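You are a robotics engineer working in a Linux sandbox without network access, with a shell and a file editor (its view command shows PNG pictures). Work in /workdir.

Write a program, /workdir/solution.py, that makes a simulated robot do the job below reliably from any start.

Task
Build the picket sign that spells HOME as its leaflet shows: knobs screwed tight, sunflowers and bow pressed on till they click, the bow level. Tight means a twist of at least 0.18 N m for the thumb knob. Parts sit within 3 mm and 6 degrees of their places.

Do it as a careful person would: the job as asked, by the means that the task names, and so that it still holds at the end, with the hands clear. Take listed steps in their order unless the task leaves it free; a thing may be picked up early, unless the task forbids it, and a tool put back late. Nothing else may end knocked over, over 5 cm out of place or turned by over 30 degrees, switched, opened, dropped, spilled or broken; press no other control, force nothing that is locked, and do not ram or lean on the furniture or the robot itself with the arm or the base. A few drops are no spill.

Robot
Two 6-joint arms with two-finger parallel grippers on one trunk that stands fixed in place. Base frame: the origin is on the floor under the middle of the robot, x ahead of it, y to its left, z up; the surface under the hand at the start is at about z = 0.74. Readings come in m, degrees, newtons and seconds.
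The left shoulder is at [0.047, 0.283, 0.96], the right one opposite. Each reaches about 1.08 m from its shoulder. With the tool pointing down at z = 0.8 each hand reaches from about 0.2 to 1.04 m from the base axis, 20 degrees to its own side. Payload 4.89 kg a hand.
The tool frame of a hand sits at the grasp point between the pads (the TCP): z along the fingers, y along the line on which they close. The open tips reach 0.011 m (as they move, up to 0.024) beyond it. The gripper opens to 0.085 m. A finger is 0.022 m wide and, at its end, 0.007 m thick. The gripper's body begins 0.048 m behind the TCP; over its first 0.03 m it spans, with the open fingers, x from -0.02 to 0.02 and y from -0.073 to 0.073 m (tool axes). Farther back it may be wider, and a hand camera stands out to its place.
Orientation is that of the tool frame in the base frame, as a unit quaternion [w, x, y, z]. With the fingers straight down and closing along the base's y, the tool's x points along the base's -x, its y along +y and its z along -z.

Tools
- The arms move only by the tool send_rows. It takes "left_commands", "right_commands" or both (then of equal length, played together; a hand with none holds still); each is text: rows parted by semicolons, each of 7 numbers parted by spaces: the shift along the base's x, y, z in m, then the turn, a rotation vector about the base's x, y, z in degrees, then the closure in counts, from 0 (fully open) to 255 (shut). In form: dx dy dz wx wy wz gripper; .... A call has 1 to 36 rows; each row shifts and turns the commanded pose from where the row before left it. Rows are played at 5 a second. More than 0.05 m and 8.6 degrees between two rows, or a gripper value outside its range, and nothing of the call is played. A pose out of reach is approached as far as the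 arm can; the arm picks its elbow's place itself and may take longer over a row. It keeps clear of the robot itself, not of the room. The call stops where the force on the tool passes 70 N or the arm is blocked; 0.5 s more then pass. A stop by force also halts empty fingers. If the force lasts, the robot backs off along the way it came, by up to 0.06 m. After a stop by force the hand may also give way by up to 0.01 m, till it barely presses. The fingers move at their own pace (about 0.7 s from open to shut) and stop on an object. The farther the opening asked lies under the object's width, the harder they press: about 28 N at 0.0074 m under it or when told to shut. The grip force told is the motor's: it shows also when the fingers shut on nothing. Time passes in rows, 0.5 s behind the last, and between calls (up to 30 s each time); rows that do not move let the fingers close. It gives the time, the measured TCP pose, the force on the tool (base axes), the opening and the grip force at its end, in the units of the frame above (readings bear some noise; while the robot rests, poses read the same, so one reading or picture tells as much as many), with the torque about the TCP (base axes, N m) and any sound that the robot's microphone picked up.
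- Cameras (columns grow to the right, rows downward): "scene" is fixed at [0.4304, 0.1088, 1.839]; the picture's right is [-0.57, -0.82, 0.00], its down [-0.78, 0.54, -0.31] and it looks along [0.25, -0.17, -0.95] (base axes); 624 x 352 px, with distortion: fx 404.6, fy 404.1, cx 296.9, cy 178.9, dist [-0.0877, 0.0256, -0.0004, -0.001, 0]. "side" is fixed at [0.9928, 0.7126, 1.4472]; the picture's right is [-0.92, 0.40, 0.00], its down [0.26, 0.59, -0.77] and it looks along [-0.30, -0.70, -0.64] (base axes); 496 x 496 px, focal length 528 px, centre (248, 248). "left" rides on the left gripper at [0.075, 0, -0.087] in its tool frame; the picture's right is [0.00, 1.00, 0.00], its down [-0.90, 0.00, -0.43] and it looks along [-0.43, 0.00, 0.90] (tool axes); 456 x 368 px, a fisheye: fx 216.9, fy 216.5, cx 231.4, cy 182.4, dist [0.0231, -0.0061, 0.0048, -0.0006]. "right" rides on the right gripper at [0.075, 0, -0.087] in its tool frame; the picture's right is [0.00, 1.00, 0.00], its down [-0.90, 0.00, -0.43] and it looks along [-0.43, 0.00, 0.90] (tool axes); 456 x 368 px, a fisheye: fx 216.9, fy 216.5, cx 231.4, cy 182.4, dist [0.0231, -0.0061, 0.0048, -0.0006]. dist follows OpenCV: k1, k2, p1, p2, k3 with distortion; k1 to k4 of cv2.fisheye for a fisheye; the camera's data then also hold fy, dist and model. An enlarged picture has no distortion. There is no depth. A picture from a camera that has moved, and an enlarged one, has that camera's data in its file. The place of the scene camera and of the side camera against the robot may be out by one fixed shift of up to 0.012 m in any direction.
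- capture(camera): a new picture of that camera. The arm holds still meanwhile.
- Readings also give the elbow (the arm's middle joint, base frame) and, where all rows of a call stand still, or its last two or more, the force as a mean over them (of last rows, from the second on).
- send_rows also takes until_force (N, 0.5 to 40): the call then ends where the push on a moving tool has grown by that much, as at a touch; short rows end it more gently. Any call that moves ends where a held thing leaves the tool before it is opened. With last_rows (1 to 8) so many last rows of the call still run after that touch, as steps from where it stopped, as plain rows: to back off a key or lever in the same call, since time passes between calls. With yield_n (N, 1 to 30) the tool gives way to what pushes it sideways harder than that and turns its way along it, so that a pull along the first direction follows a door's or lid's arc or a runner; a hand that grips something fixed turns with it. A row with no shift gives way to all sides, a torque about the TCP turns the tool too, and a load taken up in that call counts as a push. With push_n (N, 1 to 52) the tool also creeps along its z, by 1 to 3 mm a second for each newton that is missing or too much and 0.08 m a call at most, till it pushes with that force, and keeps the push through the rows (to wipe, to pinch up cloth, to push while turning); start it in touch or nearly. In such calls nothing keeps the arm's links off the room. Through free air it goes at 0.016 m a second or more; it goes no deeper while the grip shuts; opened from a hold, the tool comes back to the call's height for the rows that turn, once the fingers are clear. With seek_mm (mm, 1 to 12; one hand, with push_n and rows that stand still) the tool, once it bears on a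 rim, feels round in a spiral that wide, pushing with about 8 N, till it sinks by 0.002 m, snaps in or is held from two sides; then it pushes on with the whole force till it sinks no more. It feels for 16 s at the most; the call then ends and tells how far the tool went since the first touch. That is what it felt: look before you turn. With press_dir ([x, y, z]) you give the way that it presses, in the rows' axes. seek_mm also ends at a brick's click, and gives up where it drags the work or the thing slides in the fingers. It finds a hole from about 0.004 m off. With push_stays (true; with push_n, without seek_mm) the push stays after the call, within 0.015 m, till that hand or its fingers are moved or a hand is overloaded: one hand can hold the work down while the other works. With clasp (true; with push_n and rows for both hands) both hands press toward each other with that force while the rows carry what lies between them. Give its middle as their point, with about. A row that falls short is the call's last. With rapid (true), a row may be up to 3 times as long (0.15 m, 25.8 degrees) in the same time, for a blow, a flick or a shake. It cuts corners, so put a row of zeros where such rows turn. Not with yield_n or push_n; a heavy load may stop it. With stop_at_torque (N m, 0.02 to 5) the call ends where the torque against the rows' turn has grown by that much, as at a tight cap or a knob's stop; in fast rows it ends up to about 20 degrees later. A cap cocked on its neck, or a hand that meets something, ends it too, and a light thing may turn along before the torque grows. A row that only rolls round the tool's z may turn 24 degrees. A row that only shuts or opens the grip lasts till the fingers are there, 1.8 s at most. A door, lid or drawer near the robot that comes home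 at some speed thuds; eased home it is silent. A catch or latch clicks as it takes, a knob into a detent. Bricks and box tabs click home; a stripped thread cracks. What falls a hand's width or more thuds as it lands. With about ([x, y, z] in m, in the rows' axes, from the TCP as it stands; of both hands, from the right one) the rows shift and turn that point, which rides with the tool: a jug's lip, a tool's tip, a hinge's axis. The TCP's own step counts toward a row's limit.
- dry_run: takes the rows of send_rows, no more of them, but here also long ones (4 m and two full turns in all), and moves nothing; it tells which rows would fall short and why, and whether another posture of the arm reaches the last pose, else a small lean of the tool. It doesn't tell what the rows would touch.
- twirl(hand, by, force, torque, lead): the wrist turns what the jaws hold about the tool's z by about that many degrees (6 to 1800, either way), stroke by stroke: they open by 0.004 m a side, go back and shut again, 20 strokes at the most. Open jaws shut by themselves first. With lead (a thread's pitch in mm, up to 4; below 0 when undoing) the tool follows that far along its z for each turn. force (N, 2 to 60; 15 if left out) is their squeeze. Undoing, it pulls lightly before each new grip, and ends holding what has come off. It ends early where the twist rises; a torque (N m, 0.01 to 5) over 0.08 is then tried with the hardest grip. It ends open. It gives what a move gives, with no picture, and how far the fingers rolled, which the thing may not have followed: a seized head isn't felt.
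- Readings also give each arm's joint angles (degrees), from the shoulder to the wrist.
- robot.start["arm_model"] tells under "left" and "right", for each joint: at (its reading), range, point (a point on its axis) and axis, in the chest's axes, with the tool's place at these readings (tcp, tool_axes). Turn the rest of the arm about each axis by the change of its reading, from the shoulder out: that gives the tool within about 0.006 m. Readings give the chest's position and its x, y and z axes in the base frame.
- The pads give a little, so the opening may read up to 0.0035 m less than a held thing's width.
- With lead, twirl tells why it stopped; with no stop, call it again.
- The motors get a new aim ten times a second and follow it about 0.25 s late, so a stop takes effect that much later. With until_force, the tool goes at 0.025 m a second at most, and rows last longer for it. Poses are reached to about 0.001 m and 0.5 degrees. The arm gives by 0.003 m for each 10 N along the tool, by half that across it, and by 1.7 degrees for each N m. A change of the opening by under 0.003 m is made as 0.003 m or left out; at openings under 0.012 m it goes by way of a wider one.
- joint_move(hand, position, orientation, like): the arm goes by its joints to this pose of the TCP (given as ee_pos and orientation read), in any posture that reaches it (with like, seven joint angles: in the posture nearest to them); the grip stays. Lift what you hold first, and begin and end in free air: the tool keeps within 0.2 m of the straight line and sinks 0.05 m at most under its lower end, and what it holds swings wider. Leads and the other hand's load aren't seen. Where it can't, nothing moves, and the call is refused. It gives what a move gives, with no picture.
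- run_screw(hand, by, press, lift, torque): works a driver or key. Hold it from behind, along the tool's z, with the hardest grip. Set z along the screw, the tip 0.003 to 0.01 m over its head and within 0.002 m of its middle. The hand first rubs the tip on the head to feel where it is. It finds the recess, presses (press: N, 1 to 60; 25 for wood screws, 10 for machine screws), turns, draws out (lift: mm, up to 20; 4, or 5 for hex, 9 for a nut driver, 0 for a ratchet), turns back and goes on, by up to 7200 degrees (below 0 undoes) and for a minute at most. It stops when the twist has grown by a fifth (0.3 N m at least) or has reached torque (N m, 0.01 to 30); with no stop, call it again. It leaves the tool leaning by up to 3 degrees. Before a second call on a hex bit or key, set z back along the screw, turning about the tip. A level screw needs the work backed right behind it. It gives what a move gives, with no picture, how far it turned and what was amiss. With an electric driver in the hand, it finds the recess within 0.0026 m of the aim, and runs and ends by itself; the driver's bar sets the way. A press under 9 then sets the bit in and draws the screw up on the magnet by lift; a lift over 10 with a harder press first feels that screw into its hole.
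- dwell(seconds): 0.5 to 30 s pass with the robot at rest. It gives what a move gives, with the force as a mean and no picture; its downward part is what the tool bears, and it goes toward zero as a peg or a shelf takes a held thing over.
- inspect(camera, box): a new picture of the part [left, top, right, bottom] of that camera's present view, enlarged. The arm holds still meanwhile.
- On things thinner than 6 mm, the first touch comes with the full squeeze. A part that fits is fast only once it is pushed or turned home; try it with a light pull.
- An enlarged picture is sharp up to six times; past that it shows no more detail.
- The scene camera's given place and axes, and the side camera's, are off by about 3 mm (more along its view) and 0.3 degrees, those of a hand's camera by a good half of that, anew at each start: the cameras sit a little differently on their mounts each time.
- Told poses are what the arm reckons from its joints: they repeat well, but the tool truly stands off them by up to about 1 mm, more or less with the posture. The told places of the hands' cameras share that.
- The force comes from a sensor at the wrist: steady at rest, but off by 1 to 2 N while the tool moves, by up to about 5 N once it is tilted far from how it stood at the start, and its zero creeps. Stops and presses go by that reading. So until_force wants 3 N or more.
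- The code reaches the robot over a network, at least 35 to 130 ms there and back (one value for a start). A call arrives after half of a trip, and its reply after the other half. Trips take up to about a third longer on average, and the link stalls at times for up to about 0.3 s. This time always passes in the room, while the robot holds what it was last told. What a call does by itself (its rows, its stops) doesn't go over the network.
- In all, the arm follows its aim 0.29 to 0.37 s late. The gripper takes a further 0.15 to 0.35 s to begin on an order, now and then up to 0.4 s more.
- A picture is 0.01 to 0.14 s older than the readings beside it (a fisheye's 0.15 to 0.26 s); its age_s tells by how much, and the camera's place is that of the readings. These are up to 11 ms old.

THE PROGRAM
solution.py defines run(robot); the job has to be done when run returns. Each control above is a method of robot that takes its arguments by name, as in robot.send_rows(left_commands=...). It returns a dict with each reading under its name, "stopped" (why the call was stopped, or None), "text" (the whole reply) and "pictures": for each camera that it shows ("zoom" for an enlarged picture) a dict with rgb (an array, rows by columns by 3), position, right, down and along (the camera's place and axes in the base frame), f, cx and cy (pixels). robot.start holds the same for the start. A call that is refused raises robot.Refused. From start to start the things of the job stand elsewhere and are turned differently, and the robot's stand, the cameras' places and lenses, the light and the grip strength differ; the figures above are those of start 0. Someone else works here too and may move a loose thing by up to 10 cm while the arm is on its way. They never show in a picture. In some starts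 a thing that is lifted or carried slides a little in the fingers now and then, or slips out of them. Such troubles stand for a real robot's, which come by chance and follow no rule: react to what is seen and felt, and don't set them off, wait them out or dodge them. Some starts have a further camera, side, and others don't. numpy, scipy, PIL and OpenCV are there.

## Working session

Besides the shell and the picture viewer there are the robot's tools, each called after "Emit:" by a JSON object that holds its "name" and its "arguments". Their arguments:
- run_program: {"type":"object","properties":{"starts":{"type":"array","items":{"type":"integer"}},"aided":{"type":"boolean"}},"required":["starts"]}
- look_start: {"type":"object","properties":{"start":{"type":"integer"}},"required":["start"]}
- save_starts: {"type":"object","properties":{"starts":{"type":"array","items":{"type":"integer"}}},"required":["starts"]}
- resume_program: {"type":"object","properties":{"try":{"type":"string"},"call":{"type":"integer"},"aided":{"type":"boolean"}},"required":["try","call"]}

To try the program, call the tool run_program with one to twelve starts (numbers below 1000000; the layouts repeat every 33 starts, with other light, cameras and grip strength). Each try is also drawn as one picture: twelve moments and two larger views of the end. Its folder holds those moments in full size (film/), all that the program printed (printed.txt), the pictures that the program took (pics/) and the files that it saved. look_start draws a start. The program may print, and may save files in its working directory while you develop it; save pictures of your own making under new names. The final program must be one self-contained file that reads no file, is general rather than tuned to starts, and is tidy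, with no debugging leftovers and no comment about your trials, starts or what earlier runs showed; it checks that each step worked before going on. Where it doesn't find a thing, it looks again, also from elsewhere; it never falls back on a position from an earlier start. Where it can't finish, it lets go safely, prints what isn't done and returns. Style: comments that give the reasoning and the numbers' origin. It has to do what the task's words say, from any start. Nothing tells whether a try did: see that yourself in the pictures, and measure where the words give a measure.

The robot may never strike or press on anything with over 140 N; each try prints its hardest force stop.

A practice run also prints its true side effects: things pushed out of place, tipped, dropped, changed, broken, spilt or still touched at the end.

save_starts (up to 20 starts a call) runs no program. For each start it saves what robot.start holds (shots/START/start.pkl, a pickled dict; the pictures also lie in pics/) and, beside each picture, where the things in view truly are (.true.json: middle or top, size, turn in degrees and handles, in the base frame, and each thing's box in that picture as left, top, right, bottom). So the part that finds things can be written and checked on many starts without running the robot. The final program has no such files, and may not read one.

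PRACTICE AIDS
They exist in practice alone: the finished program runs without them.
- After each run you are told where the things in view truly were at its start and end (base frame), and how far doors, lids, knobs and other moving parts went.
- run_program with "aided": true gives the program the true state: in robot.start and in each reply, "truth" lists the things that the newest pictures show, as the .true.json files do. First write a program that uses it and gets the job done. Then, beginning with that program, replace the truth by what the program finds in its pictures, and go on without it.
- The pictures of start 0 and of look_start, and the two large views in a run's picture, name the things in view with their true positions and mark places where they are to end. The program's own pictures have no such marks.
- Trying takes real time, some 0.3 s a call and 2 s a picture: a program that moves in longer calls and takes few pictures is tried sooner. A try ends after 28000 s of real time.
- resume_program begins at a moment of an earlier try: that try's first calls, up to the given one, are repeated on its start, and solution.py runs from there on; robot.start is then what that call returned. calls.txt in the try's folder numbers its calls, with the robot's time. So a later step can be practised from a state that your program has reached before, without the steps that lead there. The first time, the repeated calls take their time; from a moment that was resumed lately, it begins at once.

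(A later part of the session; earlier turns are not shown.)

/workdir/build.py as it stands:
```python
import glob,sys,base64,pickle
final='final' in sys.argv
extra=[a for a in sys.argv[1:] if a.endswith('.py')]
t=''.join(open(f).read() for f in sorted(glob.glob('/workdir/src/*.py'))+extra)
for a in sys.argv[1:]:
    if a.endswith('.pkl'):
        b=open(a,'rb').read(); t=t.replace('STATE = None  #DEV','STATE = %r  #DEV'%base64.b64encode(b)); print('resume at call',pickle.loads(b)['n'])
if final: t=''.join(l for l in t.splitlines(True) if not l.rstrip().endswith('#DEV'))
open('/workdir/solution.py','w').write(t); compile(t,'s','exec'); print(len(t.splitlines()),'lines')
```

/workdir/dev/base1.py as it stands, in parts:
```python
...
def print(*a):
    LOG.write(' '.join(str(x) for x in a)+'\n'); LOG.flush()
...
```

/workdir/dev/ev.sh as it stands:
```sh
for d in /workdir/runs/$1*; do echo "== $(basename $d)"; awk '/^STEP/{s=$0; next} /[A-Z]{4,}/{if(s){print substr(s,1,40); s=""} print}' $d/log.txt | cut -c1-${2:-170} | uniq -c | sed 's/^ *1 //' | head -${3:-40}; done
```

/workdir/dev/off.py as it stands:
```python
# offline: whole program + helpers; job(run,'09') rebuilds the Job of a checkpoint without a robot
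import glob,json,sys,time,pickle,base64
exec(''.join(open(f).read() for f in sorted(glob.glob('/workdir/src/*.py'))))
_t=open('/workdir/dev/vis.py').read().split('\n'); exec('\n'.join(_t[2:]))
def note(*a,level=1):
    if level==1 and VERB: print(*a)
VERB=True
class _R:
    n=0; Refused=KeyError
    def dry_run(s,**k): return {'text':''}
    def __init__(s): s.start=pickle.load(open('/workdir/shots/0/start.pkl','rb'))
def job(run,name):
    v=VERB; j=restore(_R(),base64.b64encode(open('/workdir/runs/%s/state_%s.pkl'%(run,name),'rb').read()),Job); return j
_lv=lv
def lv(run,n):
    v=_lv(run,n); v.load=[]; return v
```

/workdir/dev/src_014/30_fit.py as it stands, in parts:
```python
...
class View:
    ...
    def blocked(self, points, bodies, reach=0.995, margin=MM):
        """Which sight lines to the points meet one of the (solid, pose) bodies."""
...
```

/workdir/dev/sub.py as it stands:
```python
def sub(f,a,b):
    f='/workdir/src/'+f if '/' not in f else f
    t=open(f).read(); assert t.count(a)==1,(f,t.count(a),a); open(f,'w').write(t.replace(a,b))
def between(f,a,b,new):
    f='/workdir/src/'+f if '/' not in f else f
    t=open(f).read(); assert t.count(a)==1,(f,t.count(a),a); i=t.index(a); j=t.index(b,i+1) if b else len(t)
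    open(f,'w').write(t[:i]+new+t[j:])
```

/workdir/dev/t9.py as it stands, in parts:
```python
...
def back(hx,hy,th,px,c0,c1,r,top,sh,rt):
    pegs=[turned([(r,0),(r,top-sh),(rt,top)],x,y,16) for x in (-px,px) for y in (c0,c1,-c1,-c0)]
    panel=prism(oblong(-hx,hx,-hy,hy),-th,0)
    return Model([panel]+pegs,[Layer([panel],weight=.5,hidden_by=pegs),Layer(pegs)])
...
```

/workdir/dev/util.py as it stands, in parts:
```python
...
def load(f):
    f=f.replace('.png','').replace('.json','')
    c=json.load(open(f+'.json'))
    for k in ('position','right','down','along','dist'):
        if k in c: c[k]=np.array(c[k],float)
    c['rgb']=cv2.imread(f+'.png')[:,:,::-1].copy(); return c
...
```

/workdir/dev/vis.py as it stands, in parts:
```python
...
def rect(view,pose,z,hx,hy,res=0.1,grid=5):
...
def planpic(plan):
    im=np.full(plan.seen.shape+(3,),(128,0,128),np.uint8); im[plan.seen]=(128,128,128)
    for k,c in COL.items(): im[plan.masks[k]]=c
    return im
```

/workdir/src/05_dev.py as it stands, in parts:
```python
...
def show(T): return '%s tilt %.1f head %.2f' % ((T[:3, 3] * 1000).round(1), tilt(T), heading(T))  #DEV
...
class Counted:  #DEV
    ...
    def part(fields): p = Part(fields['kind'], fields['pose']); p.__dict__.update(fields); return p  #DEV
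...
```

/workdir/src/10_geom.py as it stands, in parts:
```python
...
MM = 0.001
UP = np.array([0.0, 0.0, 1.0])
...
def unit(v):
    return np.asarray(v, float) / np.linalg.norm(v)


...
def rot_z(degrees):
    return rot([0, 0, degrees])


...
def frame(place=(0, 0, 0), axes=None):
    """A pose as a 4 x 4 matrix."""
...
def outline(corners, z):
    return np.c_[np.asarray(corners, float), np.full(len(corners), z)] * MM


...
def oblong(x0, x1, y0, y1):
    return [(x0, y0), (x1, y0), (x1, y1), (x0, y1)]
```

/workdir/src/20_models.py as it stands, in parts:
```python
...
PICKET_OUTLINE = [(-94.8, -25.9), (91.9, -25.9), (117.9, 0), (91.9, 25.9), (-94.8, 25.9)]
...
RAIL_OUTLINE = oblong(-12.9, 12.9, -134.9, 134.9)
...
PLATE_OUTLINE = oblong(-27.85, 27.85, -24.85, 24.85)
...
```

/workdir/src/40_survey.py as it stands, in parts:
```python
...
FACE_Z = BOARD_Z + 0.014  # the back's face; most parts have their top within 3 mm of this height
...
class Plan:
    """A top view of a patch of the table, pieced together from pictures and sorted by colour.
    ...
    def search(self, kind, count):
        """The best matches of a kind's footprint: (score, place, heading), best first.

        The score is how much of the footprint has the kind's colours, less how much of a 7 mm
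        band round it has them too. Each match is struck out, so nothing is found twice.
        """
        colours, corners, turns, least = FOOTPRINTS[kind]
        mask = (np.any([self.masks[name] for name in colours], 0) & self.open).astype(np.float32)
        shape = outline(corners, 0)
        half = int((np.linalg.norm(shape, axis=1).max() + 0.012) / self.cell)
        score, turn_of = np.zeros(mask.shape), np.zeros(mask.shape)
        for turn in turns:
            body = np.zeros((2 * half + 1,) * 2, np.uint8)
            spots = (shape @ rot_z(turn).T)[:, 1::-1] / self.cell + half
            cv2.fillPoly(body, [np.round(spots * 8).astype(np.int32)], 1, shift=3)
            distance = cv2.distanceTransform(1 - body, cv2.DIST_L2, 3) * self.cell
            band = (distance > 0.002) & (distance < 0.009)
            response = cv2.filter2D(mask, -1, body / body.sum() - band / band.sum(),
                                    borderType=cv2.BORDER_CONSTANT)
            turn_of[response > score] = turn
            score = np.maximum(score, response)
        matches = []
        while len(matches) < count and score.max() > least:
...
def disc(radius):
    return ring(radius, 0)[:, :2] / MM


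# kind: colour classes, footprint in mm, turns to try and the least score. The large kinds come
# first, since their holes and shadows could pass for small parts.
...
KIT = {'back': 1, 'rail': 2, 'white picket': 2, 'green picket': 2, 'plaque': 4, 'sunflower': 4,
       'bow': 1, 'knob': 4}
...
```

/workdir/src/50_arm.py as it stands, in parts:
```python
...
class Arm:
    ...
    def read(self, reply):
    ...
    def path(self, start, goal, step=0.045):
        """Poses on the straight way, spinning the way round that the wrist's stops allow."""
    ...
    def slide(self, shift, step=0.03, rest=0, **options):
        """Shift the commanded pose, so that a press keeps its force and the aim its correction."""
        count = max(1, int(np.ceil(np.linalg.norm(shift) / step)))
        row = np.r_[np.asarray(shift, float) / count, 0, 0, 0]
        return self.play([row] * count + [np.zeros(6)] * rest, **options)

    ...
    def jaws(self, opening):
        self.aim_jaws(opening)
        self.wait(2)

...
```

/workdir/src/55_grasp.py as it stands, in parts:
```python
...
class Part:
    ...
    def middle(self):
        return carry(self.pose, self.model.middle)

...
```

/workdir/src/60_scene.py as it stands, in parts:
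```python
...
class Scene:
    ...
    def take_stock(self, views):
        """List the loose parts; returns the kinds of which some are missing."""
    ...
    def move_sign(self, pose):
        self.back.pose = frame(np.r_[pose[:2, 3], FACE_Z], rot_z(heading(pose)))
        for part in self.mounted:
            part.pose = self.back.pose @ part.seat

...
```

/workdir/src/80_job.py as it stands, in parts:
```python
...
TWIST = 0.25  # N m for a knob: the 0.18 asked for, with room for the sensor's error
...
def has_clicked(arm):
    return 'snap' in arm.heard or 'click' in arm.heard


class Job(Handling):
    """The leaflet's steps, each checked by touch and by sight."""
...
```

```bash
cd /workdir && cat > /tmp/e1.py <<'EOF'
exec(open('/workdir/dev/sub.py').read())
F='40_survey.py'
sub(F,'''        colours, corners, turns, least = FOOTPRINTS[kind]
''','''        colours, outlines, turns, least = FOOTPRINTS[kind]
''')
sub(F,'''        shape = outline(corners, 0)
        half =''','''        shape = outline(outlines[0], 0)
        half =''')
sub(F,'''        for turn in turns:
            body = np.zeros((2 * half + 1,) * 2, np.uint8)
            spots = (shape @ rot_z(turn).T)[:, 1::-1] / self.cell + half
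''','''        for corners, turn in itertools.product(outlines, turns):
            body = np.zeros((2 * half + 1,) * 2, np.uint8)
            spots = (outline(corners, 0) @ rot_z(turn).T)[:, 1::-1] / self.cell + half
''')
between(F,"# kind: colour classes","KIT = ",'''# kind: colour classes, footprints in mm, turns to try and the least score. A sunflower on its side
# shows little more than its green stalk; it scores over 0.5, the brass hanger under 0.4.
FOOTPRINTS = {
    'back': (['brown'], [oblong(-85, 85, -145, 145)], range(-90, 90, 5), 0.45),
    'sign': (['brown', 'white', 'green', 'black', 'leaf', 'yellow', 'red'],
             [oblong(-85, 85, -145, 145)], range(-90, 90, 3), 0.35),
    'rail': (['brown'], [RAIL_OUTLINE], range(-90, 90, 4), 0.45),
    'white picket': (['white'], [PICKET_OUTLINE], range(0, 360, 5), 0.5),
    'green picket': (['green', 'leaf'], [PICKET_OUTLINE], range(0, 360, 5), 0.5),
    'plaque': (['black', 'leaf', 'white', 'green'], [PLATE_OUTLINE], range(0, 180, 10), 0.5),
    'sunflower': (['yellow', 'leaf'], [disc(17), disc(9)], [0], 0.4),
    'bow': (['red'], [oblong(-7, 7, -23, 23)], range(0, 180, 10), 0.22),
    'knob': (['black'], [disc(14)], [0], 0.4),
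}
# The large kinds are searched first, since their holes and shadows could pass for small parts.
''')
EOF
python3 /tmp/e1.py; cat > dev/stock.py <<'EOF'
exec(open('/workdir/dev/off.py').read())
import os,re
pat=sys.argv[1]
for d in sorted(glob.glob('/workdir/runs/'+pat)):
    run=os.path.basename(d)
    if not os.path.exists(d+'/state_00.pkl'): continue
    j=job(run,'00'); old=j.loose; j.back=None; views=[lv(run,n) for n in range(6)]
    L=[]
    def note(*a,level=1): L.append(a)
    miss=j.take_stock(views)
    far=[(p.kind,(p.middle[:2]*1000).round()) for p in j.loose if min(np.linalg.norm(p.middle-q.middle) for q in old if q.kind==p.kind)>0.008]
    print(run,'missing',miss,'new',far,'least',[min([m[0] for m in a[2]],default=0) for a in L])
EOF
python3 dev/stock.py '01[79]_*'; python3 build.py runs/019_start13/state_13.pkl
```

```text
017_start1 missing [] new [] least [0.95, 0.88, 0.83, 0.88, 0.71, 0.84, 0.54, 0.73]
017_start11 missing [] new [] least [0.96, 0.8, 0.88, 0.89, 0.76, 0.9, 0.63, 0.81]
017_start12 missing [] new [] least [0.92, 0.83, 0.95, 0.95, 0.67, 0.91, 0.69, 0.75]
017_start13 missing [] new [('white picket', array([ 595., -309.])), ('sunflower', array([ 811., -447.])), ('knob', array([ 499., -191.])), ('knob', array([ 575., -219.])), ('knob', array([469., 333.]))] least [0.95, 0.86, 0.9, 0.95, 0.8, 0.61, 0.53, 0.52]
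017_start18 missing [] new [] least [0.96, 0.84, 0.93, 0.95, 0.75, 0.88, 0.5, 0.79]
017_start4 missing [] new [] least [0.95, 0.89, 0.87, 0.92, 0.72, 0.88, 0.82, 0.79]
017_start5 missing [] new [] least [0.96, 0.89, 0.9, 0.94, 0.73, 0.81, 0.38, 0.76]
017_start9 missing [] new [] least [0.95, 0.89, 0.91, 0.97, 0.78, 0.92, 0.56, 0.56]
019_start13 missing [] new [('white picket', array([ 595., -309.])), ('sunflower', array([ 811., -447.])), ('knob', array([471., 333.]))] least [0.95, 0.88, 0.9, 0.92, 0.79, 0.53, 0.52, 0.5]
019_start14 missing [] new [] least [0.95, 0.8, 0.87, 0.94, 0.66, 0.77, 0.54, 0.63]
019_start16 missing [] new [] least [0.94, 0.81, 0.83, 0.95, 0.77, 0.9, 0.49, 0.63]
019_start17 missing [] new [('sunflower', array([ 834., -456.])), ('knob', array([524., 222.]))] least [0.96, 0.89, 0.96, 0.96, 0.72, 0.67, 0.57, 0.62]
019_start19 missing [] new [] least [0.96, 0.85, 0.95, 0.96, 0.71, 0.91, 0.58, 0.62]
019_start6 missing ['knob'] new [] least [0.97, 0.92, 0.93, 0.94, 0.77, 0.92, 0.67, 0.84]
019_start7 missing [] new [] least [0.95, 0.84, 0.93, 0.93, 0.77, 0.9, 0.58, 0.45]
019_start8 missing [] new [] least [0.95, 0.73, 0.95, 0.93, 0.64, 0.81, 0.62, 0.46]
resume at call 646
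2248 lines
```

```bash
cd /workdir && cat > /tmp/a.py <<'EOF'
exec(open('/workdir/dev/off.py').read())
import os
VERB=False; ims=[]
for d in sorted(glob.glob('/workdir/runs/01[579]_*')):
    run=os.path.basename(d)
    if not os.path.exists(d+'/state_00.pkl'): continue
    j=job(run,'00'); views=[lv(run,n) for n in range(6)]
    plan = Plan(views, j.room.table.min(0), j.room.table.max(0), 0.002, room=j.room)
    for kind,count in KIT.items():
        if kind=='knob': break
        plan.search(kind,count)
    FOOTPRINTS['x']=FOOTPRINTS['knob'][:3]+(0.02,)
    m=plan.search('x',6)
    print(run,[(round(float(s),2),(p[:2]*1000).round().astype(int).tolist()) for s,p,h in m[3:]])
    if m[3][0]<0.65:
        c=m[3][1][:2]; pl=Plan(views,c-.04,c+.04,0.0005,room=j.room)
        v=max(views,key=lambda v:unit(v.eye-m[3][1])[2]*(not v.blocked(m[3][1][None],v.gripper)[0]))
        ims.append(np.vstack([rect(v,frame([*c,FACE_Z]),0,40,40,0.5,0)[:160,:160],planpic(pl)[::-1,::-1][:160,:160]]))
cv2.imwrite('/workdir/m.png',np.hstack(ims[:9]))
EOF
python3 /tmp/a.py
```

```text
015_start1 [(0.73, [576, 230]), (0.1, [1200, -576]), (0.1, [462, 312])]
015_start10 [(0.74, [623, 196]), (0.05, [1243, 556]), (0.02, [1243, -620])]
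015_start13 [(0.52, [469, 333]), (0.07, [807, 339]), (0.07, [811, 107])]
015_start15 [(0.58, [578, -203]), (0.08, [910, 75]), (0.05, [906, -359])]
015_start18 [(0.79, [686, 122]), (0.14, [890, 318]), (0.14, [594, 314])]
015_start4 [(0.77, [556, 212]), (0.14, [504, 262]), (0.1, [508, 62])]
015_start6 [(0.32, [516, 276]), (0.07, [846, -448]), (0.02, [928, 70])]
015_start8 [(0.5, [614, 176]), (0.09, [616, 14]), (0.08, [610, 324])]
017_start1 [(0.73, [577, 231]), (0.06, [789, -409]), (0.05, [525, -409])]
017_start11 [(0.81, [612, -292]), (0.16, [1282, -676]), (0.15, [562, 346])]
017_start12 [(0.75, [478, -252]), (0.11, [1194, -622]), (0.05, [912, -170])]
017_start13 [(0.52, [469, 333]), (0.09, [813, 75]), (0.08, [819, 101])]
017_start18 [(0.79, [686, 124]), (0.14, [604, 314]), (0.13, [656, 314])]
017_start4 [(0.79, [556, 212]), (0.13, [1242, -570]), (0.12, [870, 282])]
017_start5 [(0.76, [561, 214]), (0.08, [963, -158]), (0.04, [597, -448])]
017_start9 [(0.56, [469, -260]), (0.11, [813, 274]), (0.06, [873, 80])]
019_start13 [(0.5, [471, 333]), (0.06, [807, 335]), (0.05, [775, -443])]
019_start14 [(0.63, [379, 278]), (0.15, [723, 382]), (0.13, [721, -18])]
019_start16 [(0.63, [535, -198]), (0.12, [1245, -572]), (0.09, [1163, -580])]
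019_start17 [(0.62, [524, 222]), (0.09, [1236, -630]), (0.08, [950, 254])]
019_start19 [(0.62, [520, 167]), (0.15, [578, 365]), (0.15, [648, 365])]
019_start6 [(0.21, [517, 278]), (0.04, [845, -448])]
019_start7 [(0.45, [474, -228]), (0.04, [1206, -600]), (0.02, [760, -444])]
019_start8 [(0.46, [614, 176]), (0.15, [616, 310]), (0.13, [618, 20])]
```

View /workdir/m.png

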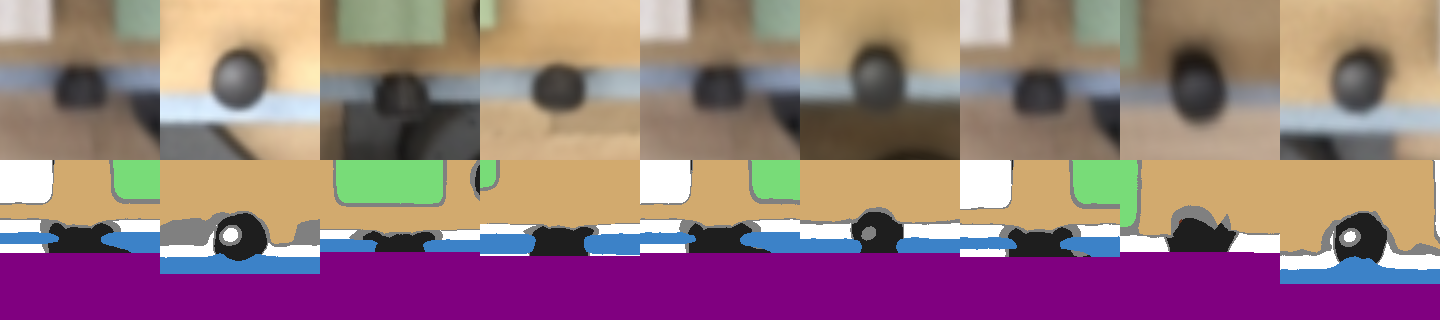

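Emit:
{"name": "resume_program", "arguments": {"try": "019_start13", "call": 646}}

```text
start 13: the program ran to its end; ended at 2086 s after 387 calls; force stops 0; side effects: none; picture: runs/020_start13/film.png
truly, at the start (base frame, m): sign back middle [0.65, -0.015, 0.769], turned -90.0 degrees; white picket middle [0.597, 0.37, 0.765], turned -90.0 degrees; green picket middle [0.597, 0.285, 0.765], turned -90.0 degrees; white picket middle [0.597, -0.315, 0.765], turned -90.0 degrees; green picket middle [0.612, -0.4, 0.765], turned -90.0 degrees; cross rail middle [0.497, -0.015, 0.761], turned -90.0 degrees; cross rail middle [0.8, -0.015, 0.761], turned -90.0 degrees; letter h plaque middle [0.78, 0.29, 0.757], turned 64.0 degrees; wreath plaque middle [0.83, 0.37, 0.764], turned -96.0 degrees; letter m plaque middle [0.8, -0.211, 0.757], turned -153.0 degrees; letter e plaque middle [0.82, -0.37, 0.757], turned -92.0 degrees; thumb knob middle [0.456, 0.328, 0.753], turned -96.0 degrees; sunflower button middle [0.631, 0.219, 0.759], turned -152.0 degrees; thumb knob middle [0.568, 0.158, 0.758], turned -100.0 degrees; sunflower button middle [0.705, 0.195, 0.759], turned -90.0 degrees; thumb knob middle [0.5, -0.197, 0.758], turned -167.0 degrees
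truly, at the end (base frame, m): sign back middle [0.65, -0.013, 0.769], turned -90.0 degrees; white picket middle [0.649, 0.086, 0.771], turned -90.0 degrees; green picket middle [0.647, 0.02, 0.771], turned -91.0 degrees; white picket middle [0.648, -0.046, 0.771], turned -90.0 degrees; green picket middle [0.648, -0.112, 0.771], turned -90.0 degrees; cross rail middle [0.574, -0.012, 0.776], turned -90.0 degrees; cross rail middle [0.698, -0.014, 0.776], turned -91.0 degrees; letter h plaque middle [0.637, 0.086, 0.78], turned 90.0 degrees; wreath plaque middle [0.635, 0.019, 0.788], turned -91.0 degrees; letter m plaque middle [0.636, -0.046, 0.78], turned -90.0 degrees; letter e plaque middle [0.636, -0.112, 0.78], turned -91.0 degrees; thumb knob middle [0.575, 0.086, 0.79], turned 165.0 degrees; sunflower button middle [0.574, 0.02, 0.792], turned -153.0 degrees; thumb knob middle [0.699, 0.085, 0.79], turned -119.0 degrees; sunflower button middle [0.698, 0.019, 0.792], turned -91.0 degrees; thumb knob middle [0.573, -0.112, 0.79], turned 168.0 degrees
The sign is finished.
```

```bash
cd /workdir && sed -i "s/'knob': (\['black'\], \[disc(14)\], \[0\], 0.4)/'knob': (['black'], [disc(14)], [0], 0.28)/" src/40_survey.py && awk '/^STEP 13/{p=1} /^STEP 14/{p=0} p{print}' runs/020_start13/log.txt | cut -c1-260 | grep -v "stock"; dev/ev.sh 020; python3 build.py runs/019_start17/state_13.pkl
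```

```text
STEP 13 sunflower (-62.0, -33.0, 18.0) t 1583.5
  MISS 1
    refind [(0.57, [-1.0, -8.0], 0.0)]
      poses ['0.49@0', '0.87@49', '0.86@49', '0.85@49', '0.87@49', '-0.16@119', '-0.00@176']
      shows 7 covered 0.71 share 0.94
      shows 8 covered 0.72 share 0.94
  located sunflower [ 814.8 -447.3  747.5] tilt 49.3 head -9.57 share 0.87 views 6 
  plan RESTAGE right (0, 37, 0, [-0.0, 0.0, 0.0]) pitch -50 open 53 cost 4.0 goal [ 563.3 -222.4  752.9] tilt 25.0 head -90.71
      shows 9 covered 0.59 share 0.80
    refit [ 814.8 -447.2  747.1] tilt 50.0 head -90.85
      shows 10 covered 0.52 share 0.75
    refit [ 814.8 -447.7  746.1] tilt 47.1 head -91.70
    gripped 0.0356 hold [10.1 -0.4 25.1] tilt 132.6 head -179.07
    in hand 11 shift [-0.11 -0.09  0.13] turn [-0. -0.  0.] share 0.73 w 0.0356
    DROPPED at [ 636.4 -287.3  832.2] tilt 31.8 head -90.64 1645.7
    refind [(0.68, [44.0, -128.0], 0.0)]
      poses ['0.45@0', '0.36@5', '0.60@174', '1.02@167', '0.98@170', '0.24@9', '-0.03@167']
      shows 13 covered 0.94 share 0.94
      shows 14 covered 0.96 share 0.96
  located sunflower [ 686.9 -418.   772.2] tilt 166.8 head -2.31 share 0.82 views 12 
  plan RESTAGE right (180, 37, 0, [-0.9, 0.0, -3.9]) pitch 130 open 53 cost 37.6 goal [ 563.3 -222.4  766.1] tilt 85.0 head 179.29
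      shows 15 covered 0.95 share 0.75
    refit [ 687.1 -418.   771.9] tilt 166.2 head -10.93
      shows 16 covered 0.85 share 0.79
    refit [ 687.1 -418.1  771.8] tilt 166.1 head -12.17
    gripped 0.0364 hold [-8.5 -1.5  9.5] tilt 50.1 head -177.42
    in hand 17 shift [ 1.   -0.83  0.08] turn [ 0.  0. -0.] share 0.49 w 0.0364
    in hand 18 shift [-0.93 -0.01 -0.75] turn [-0.01  0.    0.02] share 0.74 w 0.0364
    refind [(0.87, [20.0, -5.0], 0.0)]
      poses ['0.85@0', '0.82@2', '0.79@2', '0.81@2', '0.81@2', '0.09@172', '0.07@172']
      shows 20 covered 0.46 share 0.90
      shows 21 covered 0.69 share 0.94
  located sunflower [ 573.5 -225.9  749.6] tilt 0.0 head -3.28 share 0.80 views 19 
  plan direct right (0, 37, 0, [0.0, 0.0, 0.0]) pitch 0 open 53 cost 0.0 goal [573.5 -45.5 781. ] tilt 0.0 head -0.71
      shows 22 covered 0.67 share 0.95
    refit [ 573.4 -226.   749.6] tilt 0.1 head 0.23
      shows 23 covered 0.66 share 0.95
    refit [ 573.4 -226.   749.5] tilt 0.1 head 0.40
    gripped 0.0356 hold [-0.4 -0.1 30.6] tilt 179.8 head 179.37
    in hand 24 shift [-0.44 -0.22 -0.05] turn [-0.   -0.02 -0.  ] share 0.88 w 0.0356
    sign [25] [ 1.09 -0.52 -0.01] turn 0.15 share 0.49 297
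    in hand 26 shift [ 0.22  0.05 -0.35] turn [ 0.   -0.01  0.  ] share 0.89 w 0.0356
    host 27 [-0.9   0.11 -0.  ] share 0.87 53 
    down: height 1.7 off [0.41 0.15] force [ 0.  -0.1  1.4] True 
    press: sunk 1.4 force [-2.6  -0.74  8.31] snap
    sign [28] [-1.04  0.23  0.15] turn -0.28 share 0.54 529
    check 29 [ 0.55 -0.74] turn -1.01 shares [0.88]
checkpoint 14 call 799
== 020_start13
STEP 13 sunflower (-62.0, -33.0, 18.0) t
  MISS 1
  plan RESTAGE right (0, 37, 0, [-0.0, 0.0, 0.0]) pitch -50 open 53 cost 4.0 goal [ 563.3 -222.4  752.9] tilt 25.0 head -90.71
    DROPPED at [ 636.4 -287.3  832.2] tilt 31.8 head -90.64 1645.7
  plan RESTAGE right (180, 37, 0, [-0.9, 0.0, -3.9]) pitch 130 open 53 cost 37.6 goal [ 563.3 -222.4  766.1] tilt 85.0 head 179.29
STEP 17 E (0, -99.0, 9.0) t 1923.4
    DROPPED at [ 693.8 -143.9  829. ] tilt 0.2 head -0.87 1956.0
resume at call 711
2248 lines
```

Emit:
{"name": "resume_program", "arguments": {"try": "019_start17", "call": 711}}

```text
start 17: the program ran to its end; ended at 2062 s after 308 calls; force stops 0; side effects: none; picture: runs/021_start17/film.png
truly, at the start (base frame, m): sign back middle [0.7, -0.015, 0.769], turned -90.0 degrees; white picket middle [0.646, 0.37, 0.765], turned -90.0 degrees; green picket middle [0.646, 0.285, 0.765], turned -90.0 degrees; white picket middle [0.646, -0.315, 0.765], turned -90.0 degrees; green picket middle [0.646, -0.4, 0.765], turned -90.0 degrees; cross rail middle [0.547, -0.015, 0.761], turned -90.0 degrees; cross rail middle [0.85, -0.015, 0.761], turned -90.0 degrees; letter h plaque middle [0.85, 0.27, 0.757], turned -60.0 degrees; wreath plaque middle [0.809, 0.39, 0.765], turned -151.0 degrees; letter m plaque middle [0.992, -0.354, 0.748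], turned -7.0 degrees; letter e plaque middle [0.858, -0.322, 0.757], turned 71.0 degrees; thumb knob middle [0.517, 0.225, 0.758], turned -29.0 degrees; sunflower button middle [0.532, 0.16, 0.759], turned 123.0 degrees; thumb knob middle [0.582, 0.228, 0.758], turned -123.0 degrees; sunflower button middle [0.739, 0.203, 0.759], turned 9.0 degrees; thumb knob middle [0.559, -0.192, 0.758], turned -67.0 degrees
truly, at the end (base frame, m): sign back middle [0.699, -0.013, 0.769], turned -90.0 degrees; white picket middle [0.698, 0.085, 0.771], turned -90.0 degrees; green picket middle [0.697, 0.019, 0.771], turned -90.0 degrees; white picket middle [0.697, -0.046, 0.771], turned -91.0 degrees; green picket middle [0.697, -0.113, 0.771], turned -90.0 degrees; cross rail middle [0.624, -0.013, 0.776], turned -91.0 degrees; cross rail middle [0.748, -0.014, 0.776], turned -90.0 degrees; letter h plaque middle [0.686, 0.085, 0.78], turned -91.0 degrees; wreath plaque middle [0.685, 0.019, 0.788], turned -90.0 degrees; letter m plaque middle [0.686, -0.046, 0.78], turned -91.0 degrees; letter e plaque middle [0.686, -0.113, 0.78], turned -90.0 degrees; thumb knob middle [0.624, 0.086, 0.79], turned -56.0 degrees; sunflower button middle [0.623, 0.02, 0.792], turned 123.0 degrees; thumb knob middle [0.748, 0.085, 0.79], turned -149.0 degrees; sunflower button middle [0.747, 0.019, 0.792], turned 79.0 degrees; thumb knob middle [0.623, -0.112, 0.79], turned -87.0 degrees
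The sign is finished.
```

```bash
cd /workdir && dev/ev.sh 021; awk '/^STEP 7/{p=1} /^STEP 8/{p=0} p{print}' runs/019_start13/log.txt | cut -c1-220 | grep -vE "stock|shows"; awk '/^STEP 7/{p=1} /^STEP 8/{p=0} p{print}' runs/019_start7/log.txt | cut -c1-220 | head -14; grep -h "rehearsal\|REHEARSAL\|FELL" runs/019*/log.txt | cut -c1-250 | sort | uniq -c | sort -rn | head
```

```text
== 021_start17
STEP 13 sunflower (-62.0, -33.0, 18.0) t
  MISS 1
  plan RESTAGE right (0, 37, 0, [-0.0, 0.0, 0.0]) pitch -50 open 53 cost 4.0 goal [ 613.8 -223.5  752.9] tilt 25.0 head -90.56
STEP 16 M (0, -33.0, 9.0) t 1849.9
    PUSHED: height 0.3 off [0.14 0.59] 
STEP 7 knob (-62.0, 99.0, 18.0) t 686.6
    refind [(0.84, [-4.0, -1.0], 0.0)]
      poses ['0.67@0', '0.74@49', '0.74@49', '0.73@49', '0.74@49', '0.53@132', '0.43@176']
  located knob [463.4 327.9 746.6] tilt 49.0 head 11.55 share 0.74 views 116 
      rehearsal right hand would fall short: row 5, 6, 7, 8 (row 5: the arm would meet the other arm; short by 0.104 m and 23.0 degrees; another posture of the arm reaches the last pose)
      rehearsal right hand would fall short: row 2, 3, 4, 5 (row 2: the arm would meet the other arm; short by 0.099 m and 5.0 degrees; another posture of the arm reaches the last pose)
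      rehearsal right hand would fall short: row 5, 6, 7, 8 (row 5: the arm would meet the other arm; short by 0.104 m and 23.0 degrees; another posture of the arm reaches the last pose)
      rehearsal right hand would fall short: row 2, 3, 4, 5 (row 2: the arm would meet the other arm; short by 0.099 m and 5.0 degrees; another posture of the arm reaches the last pose)
      rehearsal right hand would fall short: row 5, 6, 7, 8 (row 5: the arm would meet the other arm; short by 0.102 m and 22.0 degrees; another posture of the arm reaches the last pose)
      rehearsal right hand would fall short: row 2, 3, 4, 5 (row 2: the arm would meet the other arm; short by 0.097 m and 6.0 degrees; another posture of the arm reaches the last pose)
      rehearsal right hand would fall short: row 5, 6, 7, 8 (row 5: the arm would meet the other arm; short by 0.1 m and 22.0 degrees; another posture of the arm reaches the last pose)
  plan RESTAGE left (180, 27.2, 0, [-0.0, 0.0, 0.0]) pitch 40 open 43 cost 4.1 goal [571.  161.  751.3] tilt 15.0 head 120.00
    refit [463.4 327.9 746.6] tilt 48.8 head -179.09
    refit [463.4 327.8 746.6] tilt 48.9 head -178.12
    gripped 0.0265 hold [-7.2 -0.8 25.9] tilt 139.9 head -1.31
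    in hand 121 shift [ 0.48 -0.49 -0.02] turn [-0.01  0.01 -0.29] share 0.76 w 0.0265
    in hand 122 shift [-0.23  0.04  0.21] turn [0.01 0.23 0.1 ] share 0.96 w 0.0265
    refind [(0.94, [0.0, -3.0], 0.0)]
      poses ['0.77@0', '0.72@2', '0.72@2', '0.52@178', '0.72@2', '0.52@178', '0.52@178']
  located knob [571.5 160.8 749.3] tilt 0.0 head 5.20 share 0.72 views 123 
  plan direct left (60, 27.2, 0, [0.0, -0.0, 0.0]) pitch 0 open 43 cost 0.2 goal [575.3  84.7 781. ] tilt 0.0 head -0.12
    refit [571.6 160.9 749.3] tilt 0.1 head 1.55
    refit [571.7 160.9 749.3] tilt 0.1 head 2.33
    gripped 0.0272 hold [ 0.2  0.3 27.2] tilt 179.9 head -120.89
    in hand 128 shift [-0.65 -0.48 -0.03] turn [ 0.01 -0.02 -0.19] share 0.67 w 0.0272
    DROPPED at [572.9 160.8 779.3] tilt 0.3 head 2.51 757.9
    refind [(0.93, [-3.0, 0.0], 0.0)]
      poses ['0.77@0', '0.51@178', '0.52@179', '0.72@1', '0.73@1', '0.52@179', '0.52@178']
  located knob [570.4 161.3 749.1] tilt 0.0 head 4.47 share 0.72 views 129 
  plan direct left (300, 27.2, 0, [-0.0, 0.0, 0.0]) pitch 0 open 43 cost 0.2 goal [575.3  84.7 781. ] tilt 0.0 head -0.12
    refit [570.2 161.3 749.2] tilt 0.1 head 0.28
    refit [570.1 161.3 749.3] tilt 0.1 head -0.09
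    gripped 0.0268 hold [ 0.3 -0.2 27.5] tilt 179.9 head 120.35
    in hand 134 shift [ 0.07 -0.4  -0.02] turn [-0.01 -0.02 -0.17] share 0.76 w 0.0268
    sign [135] [ 0.27 -0.13  0.08] turn 0.17 share 0.58 258
    in hand 136 shift [-0.07 -0.07  0.21] turn [-0.03  0.11 -0.  ] share 0.98 w 0.0268
    host 137 [-0.25 -0.23  0.  ] share 0.83 51 
    down: height 5.8 off [-0.01 -0.44] force [-0.4 -0.8  0.9] True 
    twirl: sunk 1.8 force [-0.18 -0.78 -0.43] {'fingers rolled': 1010.0, 'strokes': 7}
    twirl: sunk 3.1 force [-0.22 -0.87 -0.52] {'fingers rolled': 900.0, 'strokes': 6}
    twirl: sunk 3.7 force [-0.19 -1.06 -0.35] {'stopped': 'the twist at the wrist rose to the torque asked for', 'fingers rolled': 251.0, 'strokes': 4}
    sign [138] [-0.66  0.6   0.1 ] turn -0.41 share 0.59 631
    check 139 [-0.27 -0.31] turn -0.13 shares [0.75 0.53 0.47]
checkpoint 08 call 439
STEP 7 knob (-62.0, 99.0, 18.0) t 634.6
    refind [(0.88, [-1.0, 0.0], 0.0)]
      poses ['0.85@0', '0.80@1', '0.78@1', '0.60@179', '0.59@179', '0.79@1', '0.59@179']
      shows 103 covered 0.94 share 0.75
      shows 104 covered 0.99 share 0.86
  located knob [574.5 194.7 749.4] tilt 0.0 head 4.83 share 0.80 views 102 
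  plan direct left (0, 27.2, 0, [0.0, -0.0, 0.0]) pitch 0 open 43 cost 0.0 goal [575.1  83.9 781. ] tilt 0.0 head 0.01
      shows 105 covered 0.00 share 0.03
    MOVED
    refind [(0.92, [-48.0, -46.0], 0.0)]
      poses ['0.80@0', '0.76@0', '0.75@1', '0.75@1', '0.55@179', '0.75@1', '0.56@179']
      shows 107 covered 0.95 share 0.76
      shows 108 covered 1.00 share 0.83
  located knob [527.  147.9 749.5] tilt 0.0 head 5.21 share 0.75 views 106 
      2       rehearsal right hand would fall short: row 5, 6, 7, 8 (row 5: the arm would meet the other arm; short by 0.104 m and 23.0 degrees; another posture of the arm reaches the last pose)
      2       rehearsal right hand would fall short: row 2, 3, 4, 5 (row 2: the arm would meet the other arm; short by 0.099 m and 5.0 degrees; another posture of the arm reaches the last pose)
      1       rehearsal right hand would fall short: row 5, 6, 7, 8 (row 5: the arm would meet the other arm; short by 0.102 m and 22.0 degrees; another posture of the arm reaches the last pose)
      1       rehearsal right hand would fall short: row 5, 6, 7, 8 (row 5: the arm would meet the other arm; short by 0.1 m and 22.0 degrees; another posture of the arm reaches the last pose)
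      1       rehearsal right hand would fall short: row 2, 3, 4, 5 (row 2: the arm would meet the other arm; short by 0.097 m and 6.0 degrees; another posture of the arm reaches the last pose)
```

View /workdir/runs/021_start17/film.png

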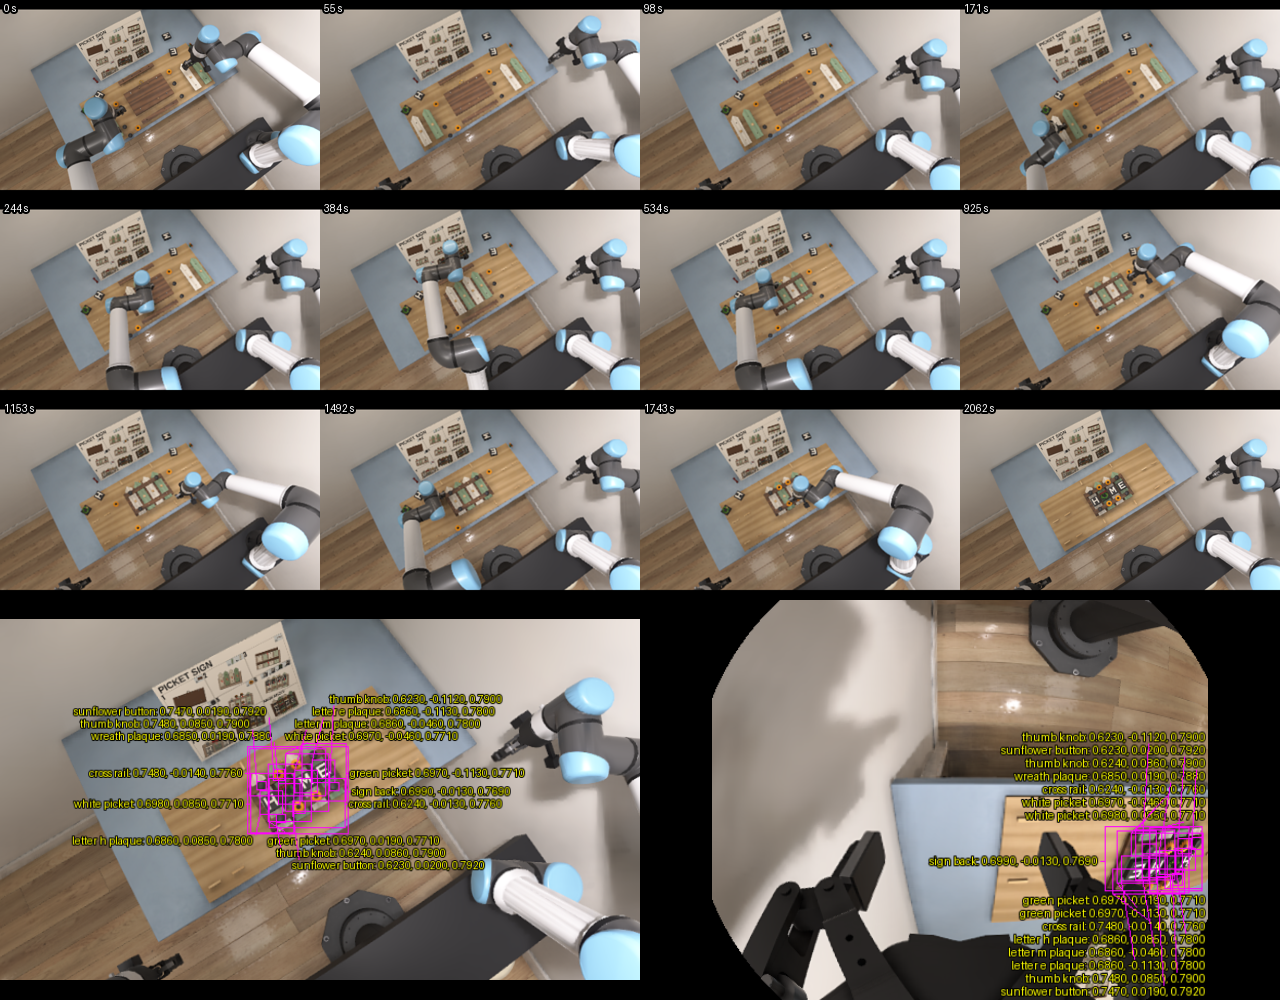

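```bash
cd /workdir && cat > dev/x_faults.py <<'EOF'

SHIFTS = {0: (60, -70, 8), 2: (-50, 60, -10), 5: (20, 90, 5), 9: (-30, -80, 0), 11: (12, 9, 2), 14: (80, 30, 12), 16: (0, 66, 0), 18: (-25, -20, -5)}
WEAK = {8, 10, 18}
_put_on, _screw, _press = Job.put_on, Job.screw, Job.press
def put_on(self, load, host, seat):
    n = len(self.mounted)
    if n in SHIFTS:
        x, y, t = SHIFTS.pop(n); note('    TEST SHIFT', x, y, t, 'true', show(self.back.pose))
        self.move_sign(self.back.pose @ frame((x * MM, y * MM, 0), rot_z(t)))
    if load.part.kind == 'bow': seat = seat @ frame(axes=rot_z(8))
    return _put_on(self, load, host, seat)
def screw(self, arm):
    if len(self.mounted) in WEAK:
        WEAK.remove(len(self.mounted)); arm.read(self.robot.twirl(hand=arm.side, by=600, force=15, torque=TWIST, lead=1.0)); arm.jaws(0.04); arm.slide(0.03 * UP, 0.01); return False
    return _screw(self, arm)
def press(self, arm, most):
    if len(self.mounted) in WEAK:
        WEAK.remove(len(self.mounted)); return has_clicked(arm)
    return _press(arm, most)
Job.put_on, Job.screw, Job.press = put_on, screw, press
EOF
python3 build.py dev/x_faults.py
```

```text
2268 lines
```

Emit:
{"name": "run_program", "arguments": {"starts": [35,36]}}

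```text
start 35: the program ran to its end; ended at 2856 s after 1469 calls; force stops 0; side effects: none; picture: runs/022_start35/film.png
truly, at the start (base frame, m): sign back middle [0.75, -0.065, 0.769], turned -90.0 degrees; white picket middle [0.696, 0.32, 0.765], turned -90.0 degrees; green picket middle [0.696, 0.235, 0.765], turned -90.0 degrees; white picket middle [0.697, -0.365, 0.765], turned -90.0 degrees; green picket middle [0.7, -0.499, 0.759], turned 72.0 degrees; cross rail middle [0.597, -0.065, 0.761], turned -90.0 degrees; cross rail middle [0.9, -0.065, 0.761], turned -90.0 degrees; letter h plaque middle [0.908, 0.228, 0.757], turned -88.0 degrees; wreath plaque middle [0.87, 0.32, 0.765], turned -90.0 degrees; letter m plaque middle [0.933, -0.271, 0.755], turned 177.0 degrees; letter e plaque middle [0.967, -0.376, 0.748], turned 178.0 degrees; thumb knob middle [0.607, 0.126, 0.758], turned -102.0 degrees; sunflower button middle [0.74, 0.145, 0.759], turned -90.0 degrees; thumb knob middle [0.574, 0.173, 0.758], turned -88.0 degrees; sunflower button middle [0.658, 0.141, 0.759], turned 83.0 degrees; thumb knob middle [0.597, -0.26, 0.758], turned -67.0 degrees
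truly, at the end (base frame, m): sign back middle [0.723, -0.062, 0.769], turned -85.0 degrees; white picket middle [0.712, 0.037, 0.771], turned -85.0 degrees; green picket middle [0.717, -0.03, 0.771], turned -85.0 degrees; white picket middle [0.724, -0.095, 0.771], turned -85.0 degrees; green picket middle [0.73, -0.161, 0.771], turned -85.0 degrees; cross rail middle [0.648, -0.069, 0.776], turned -85.0 degrees; cross rail middle [0.772, -0.057, 0.776], turned -85.0 degrees; letter h plaque middle [0.701, 0.036, 0.78], turned -85.0 degrees; wreath plaque middle [0.705, -0.03, 0.788], turned -85.0 degrees; letter m plaque middle [0.924, -0.27, 0.757], turned 0.0 degrees; letter e plaque middle [0.967, -0.376, 0.748], turned 178.0 degrees; thumb knob middle [0.762, 0.041, 0.79], turned -123.0 degrees; sunflower button middle [0.768, -0.024, 0.792], turned -84.0 degrees; thumb knob middle [0.638, 0.03, 0.79], turned -107.0 degrees; sunflower button middle [0.644, -0.036, 0.792], turned 87.0 degrees; thumb knob middle [0.657, -0.167, 0.79], turned -76.0 degrees
Stopped: the M didn't go on
Not mounted: M, E, bow

start 36: the program ran to its end; ended at 1213 s after 468 calls; force stops 0; side effects: none; picture: runs/022_start36/film.png
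truly, at the start (base frame, m): sign back middle [0.7, -0.015, 0.769], turned -90.0 degrees; white picket middle [0.646, 0.37, 0.765], turned -90.0 degrees; green picket middle [0.646, 0.285, 0.765], turned -90.0 degrees; white picket middle [0.647, -0.315, 0.765], turned -90.0 degrees; green picket middle [0.769, -0.443, 0.757], turned -59.0 degrees; cross rail middle [0.547, -0.015, 0.761], turned -90.0 degrees; cross rail middle [0.85, -0.015, 0.761], turned -90.0 degrees; letter h plaque middle [0.82, 0.285, 0.757], turned -90.0 degrees; wreath plaque middle [0.799, 0.382, 0.765], turned 13.0 degrees; letter m plaque middle [0.957, -0.291, 0.748], turned -67.0 degrees; letter e plaque middle [0.841, -0.29, 0.757], turned -126.0 degrees; thumb knob middle [0.626, 0.164, 0.758], turned 75.0 degrees; sunflower button middle [0.69, 0.195, 0.759], turned -90.0 degrees; thumb knob middle [0.516, 0.213, 0.758], turned 157.0 degrees; sunflower button middle [0.747, 0.219, 0.759], turned -38.0 degrees; thumb knob middle [0.528, -0.217, 0.758], turned -104.0 degrees
truly, at the end (base frame, m): sign back middle [0.699, -0.014, 0.769], turned -90.0 degrees; white picket middle [0.698, 0.086, 0.771], turned -90.0 degrees; green picket middle [0.697, 0.019, 0.771], turned -90.0 degrees; white picket middle [0.698, -0.046, 0.771], turned -90.0 degrees; green picket middle [0.697, -0.112, 0.771], turned -90.0 degrees; cross rail middle [0.623, -0.014, 0.776], turned -90.0 degrees; cross rail middle [0.748, -0.014, 0.776], turned -90.0 degrees; letter h plaque middle [0.82, 0.285, 0.757], turned -90.0 degrees; wreath plaque middle [0.799, 0.382, 0.765], turned 13.0 degrees; letter m plaque middle [0.957, -0.291, 0.748], turned -67.0 degrees; letter e plaque middle [0.841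, -0.29, 0.757], turned -126.0 degrees; thumb knob middle [0.748, 0.085, 0.79], turned 54.0 degrees; sunflower button middle [0.69, 0.195, 0.759], turned -90.0 degrees; thumb knob middle [0.624, 0.085, 0.79], turned 134.0 degrees; sunflower button middle [0.747, 0.219, 0.759], turned -38.0 degrees; thumb knob middle [0.748, -0.113, 0.79], turned -124.0 degrees
Stopped: the sign isn't to be seen
Not mounted: knob, sunflower, sunflower, sunflower, sunflower, H, wreath, M, E, bow
```

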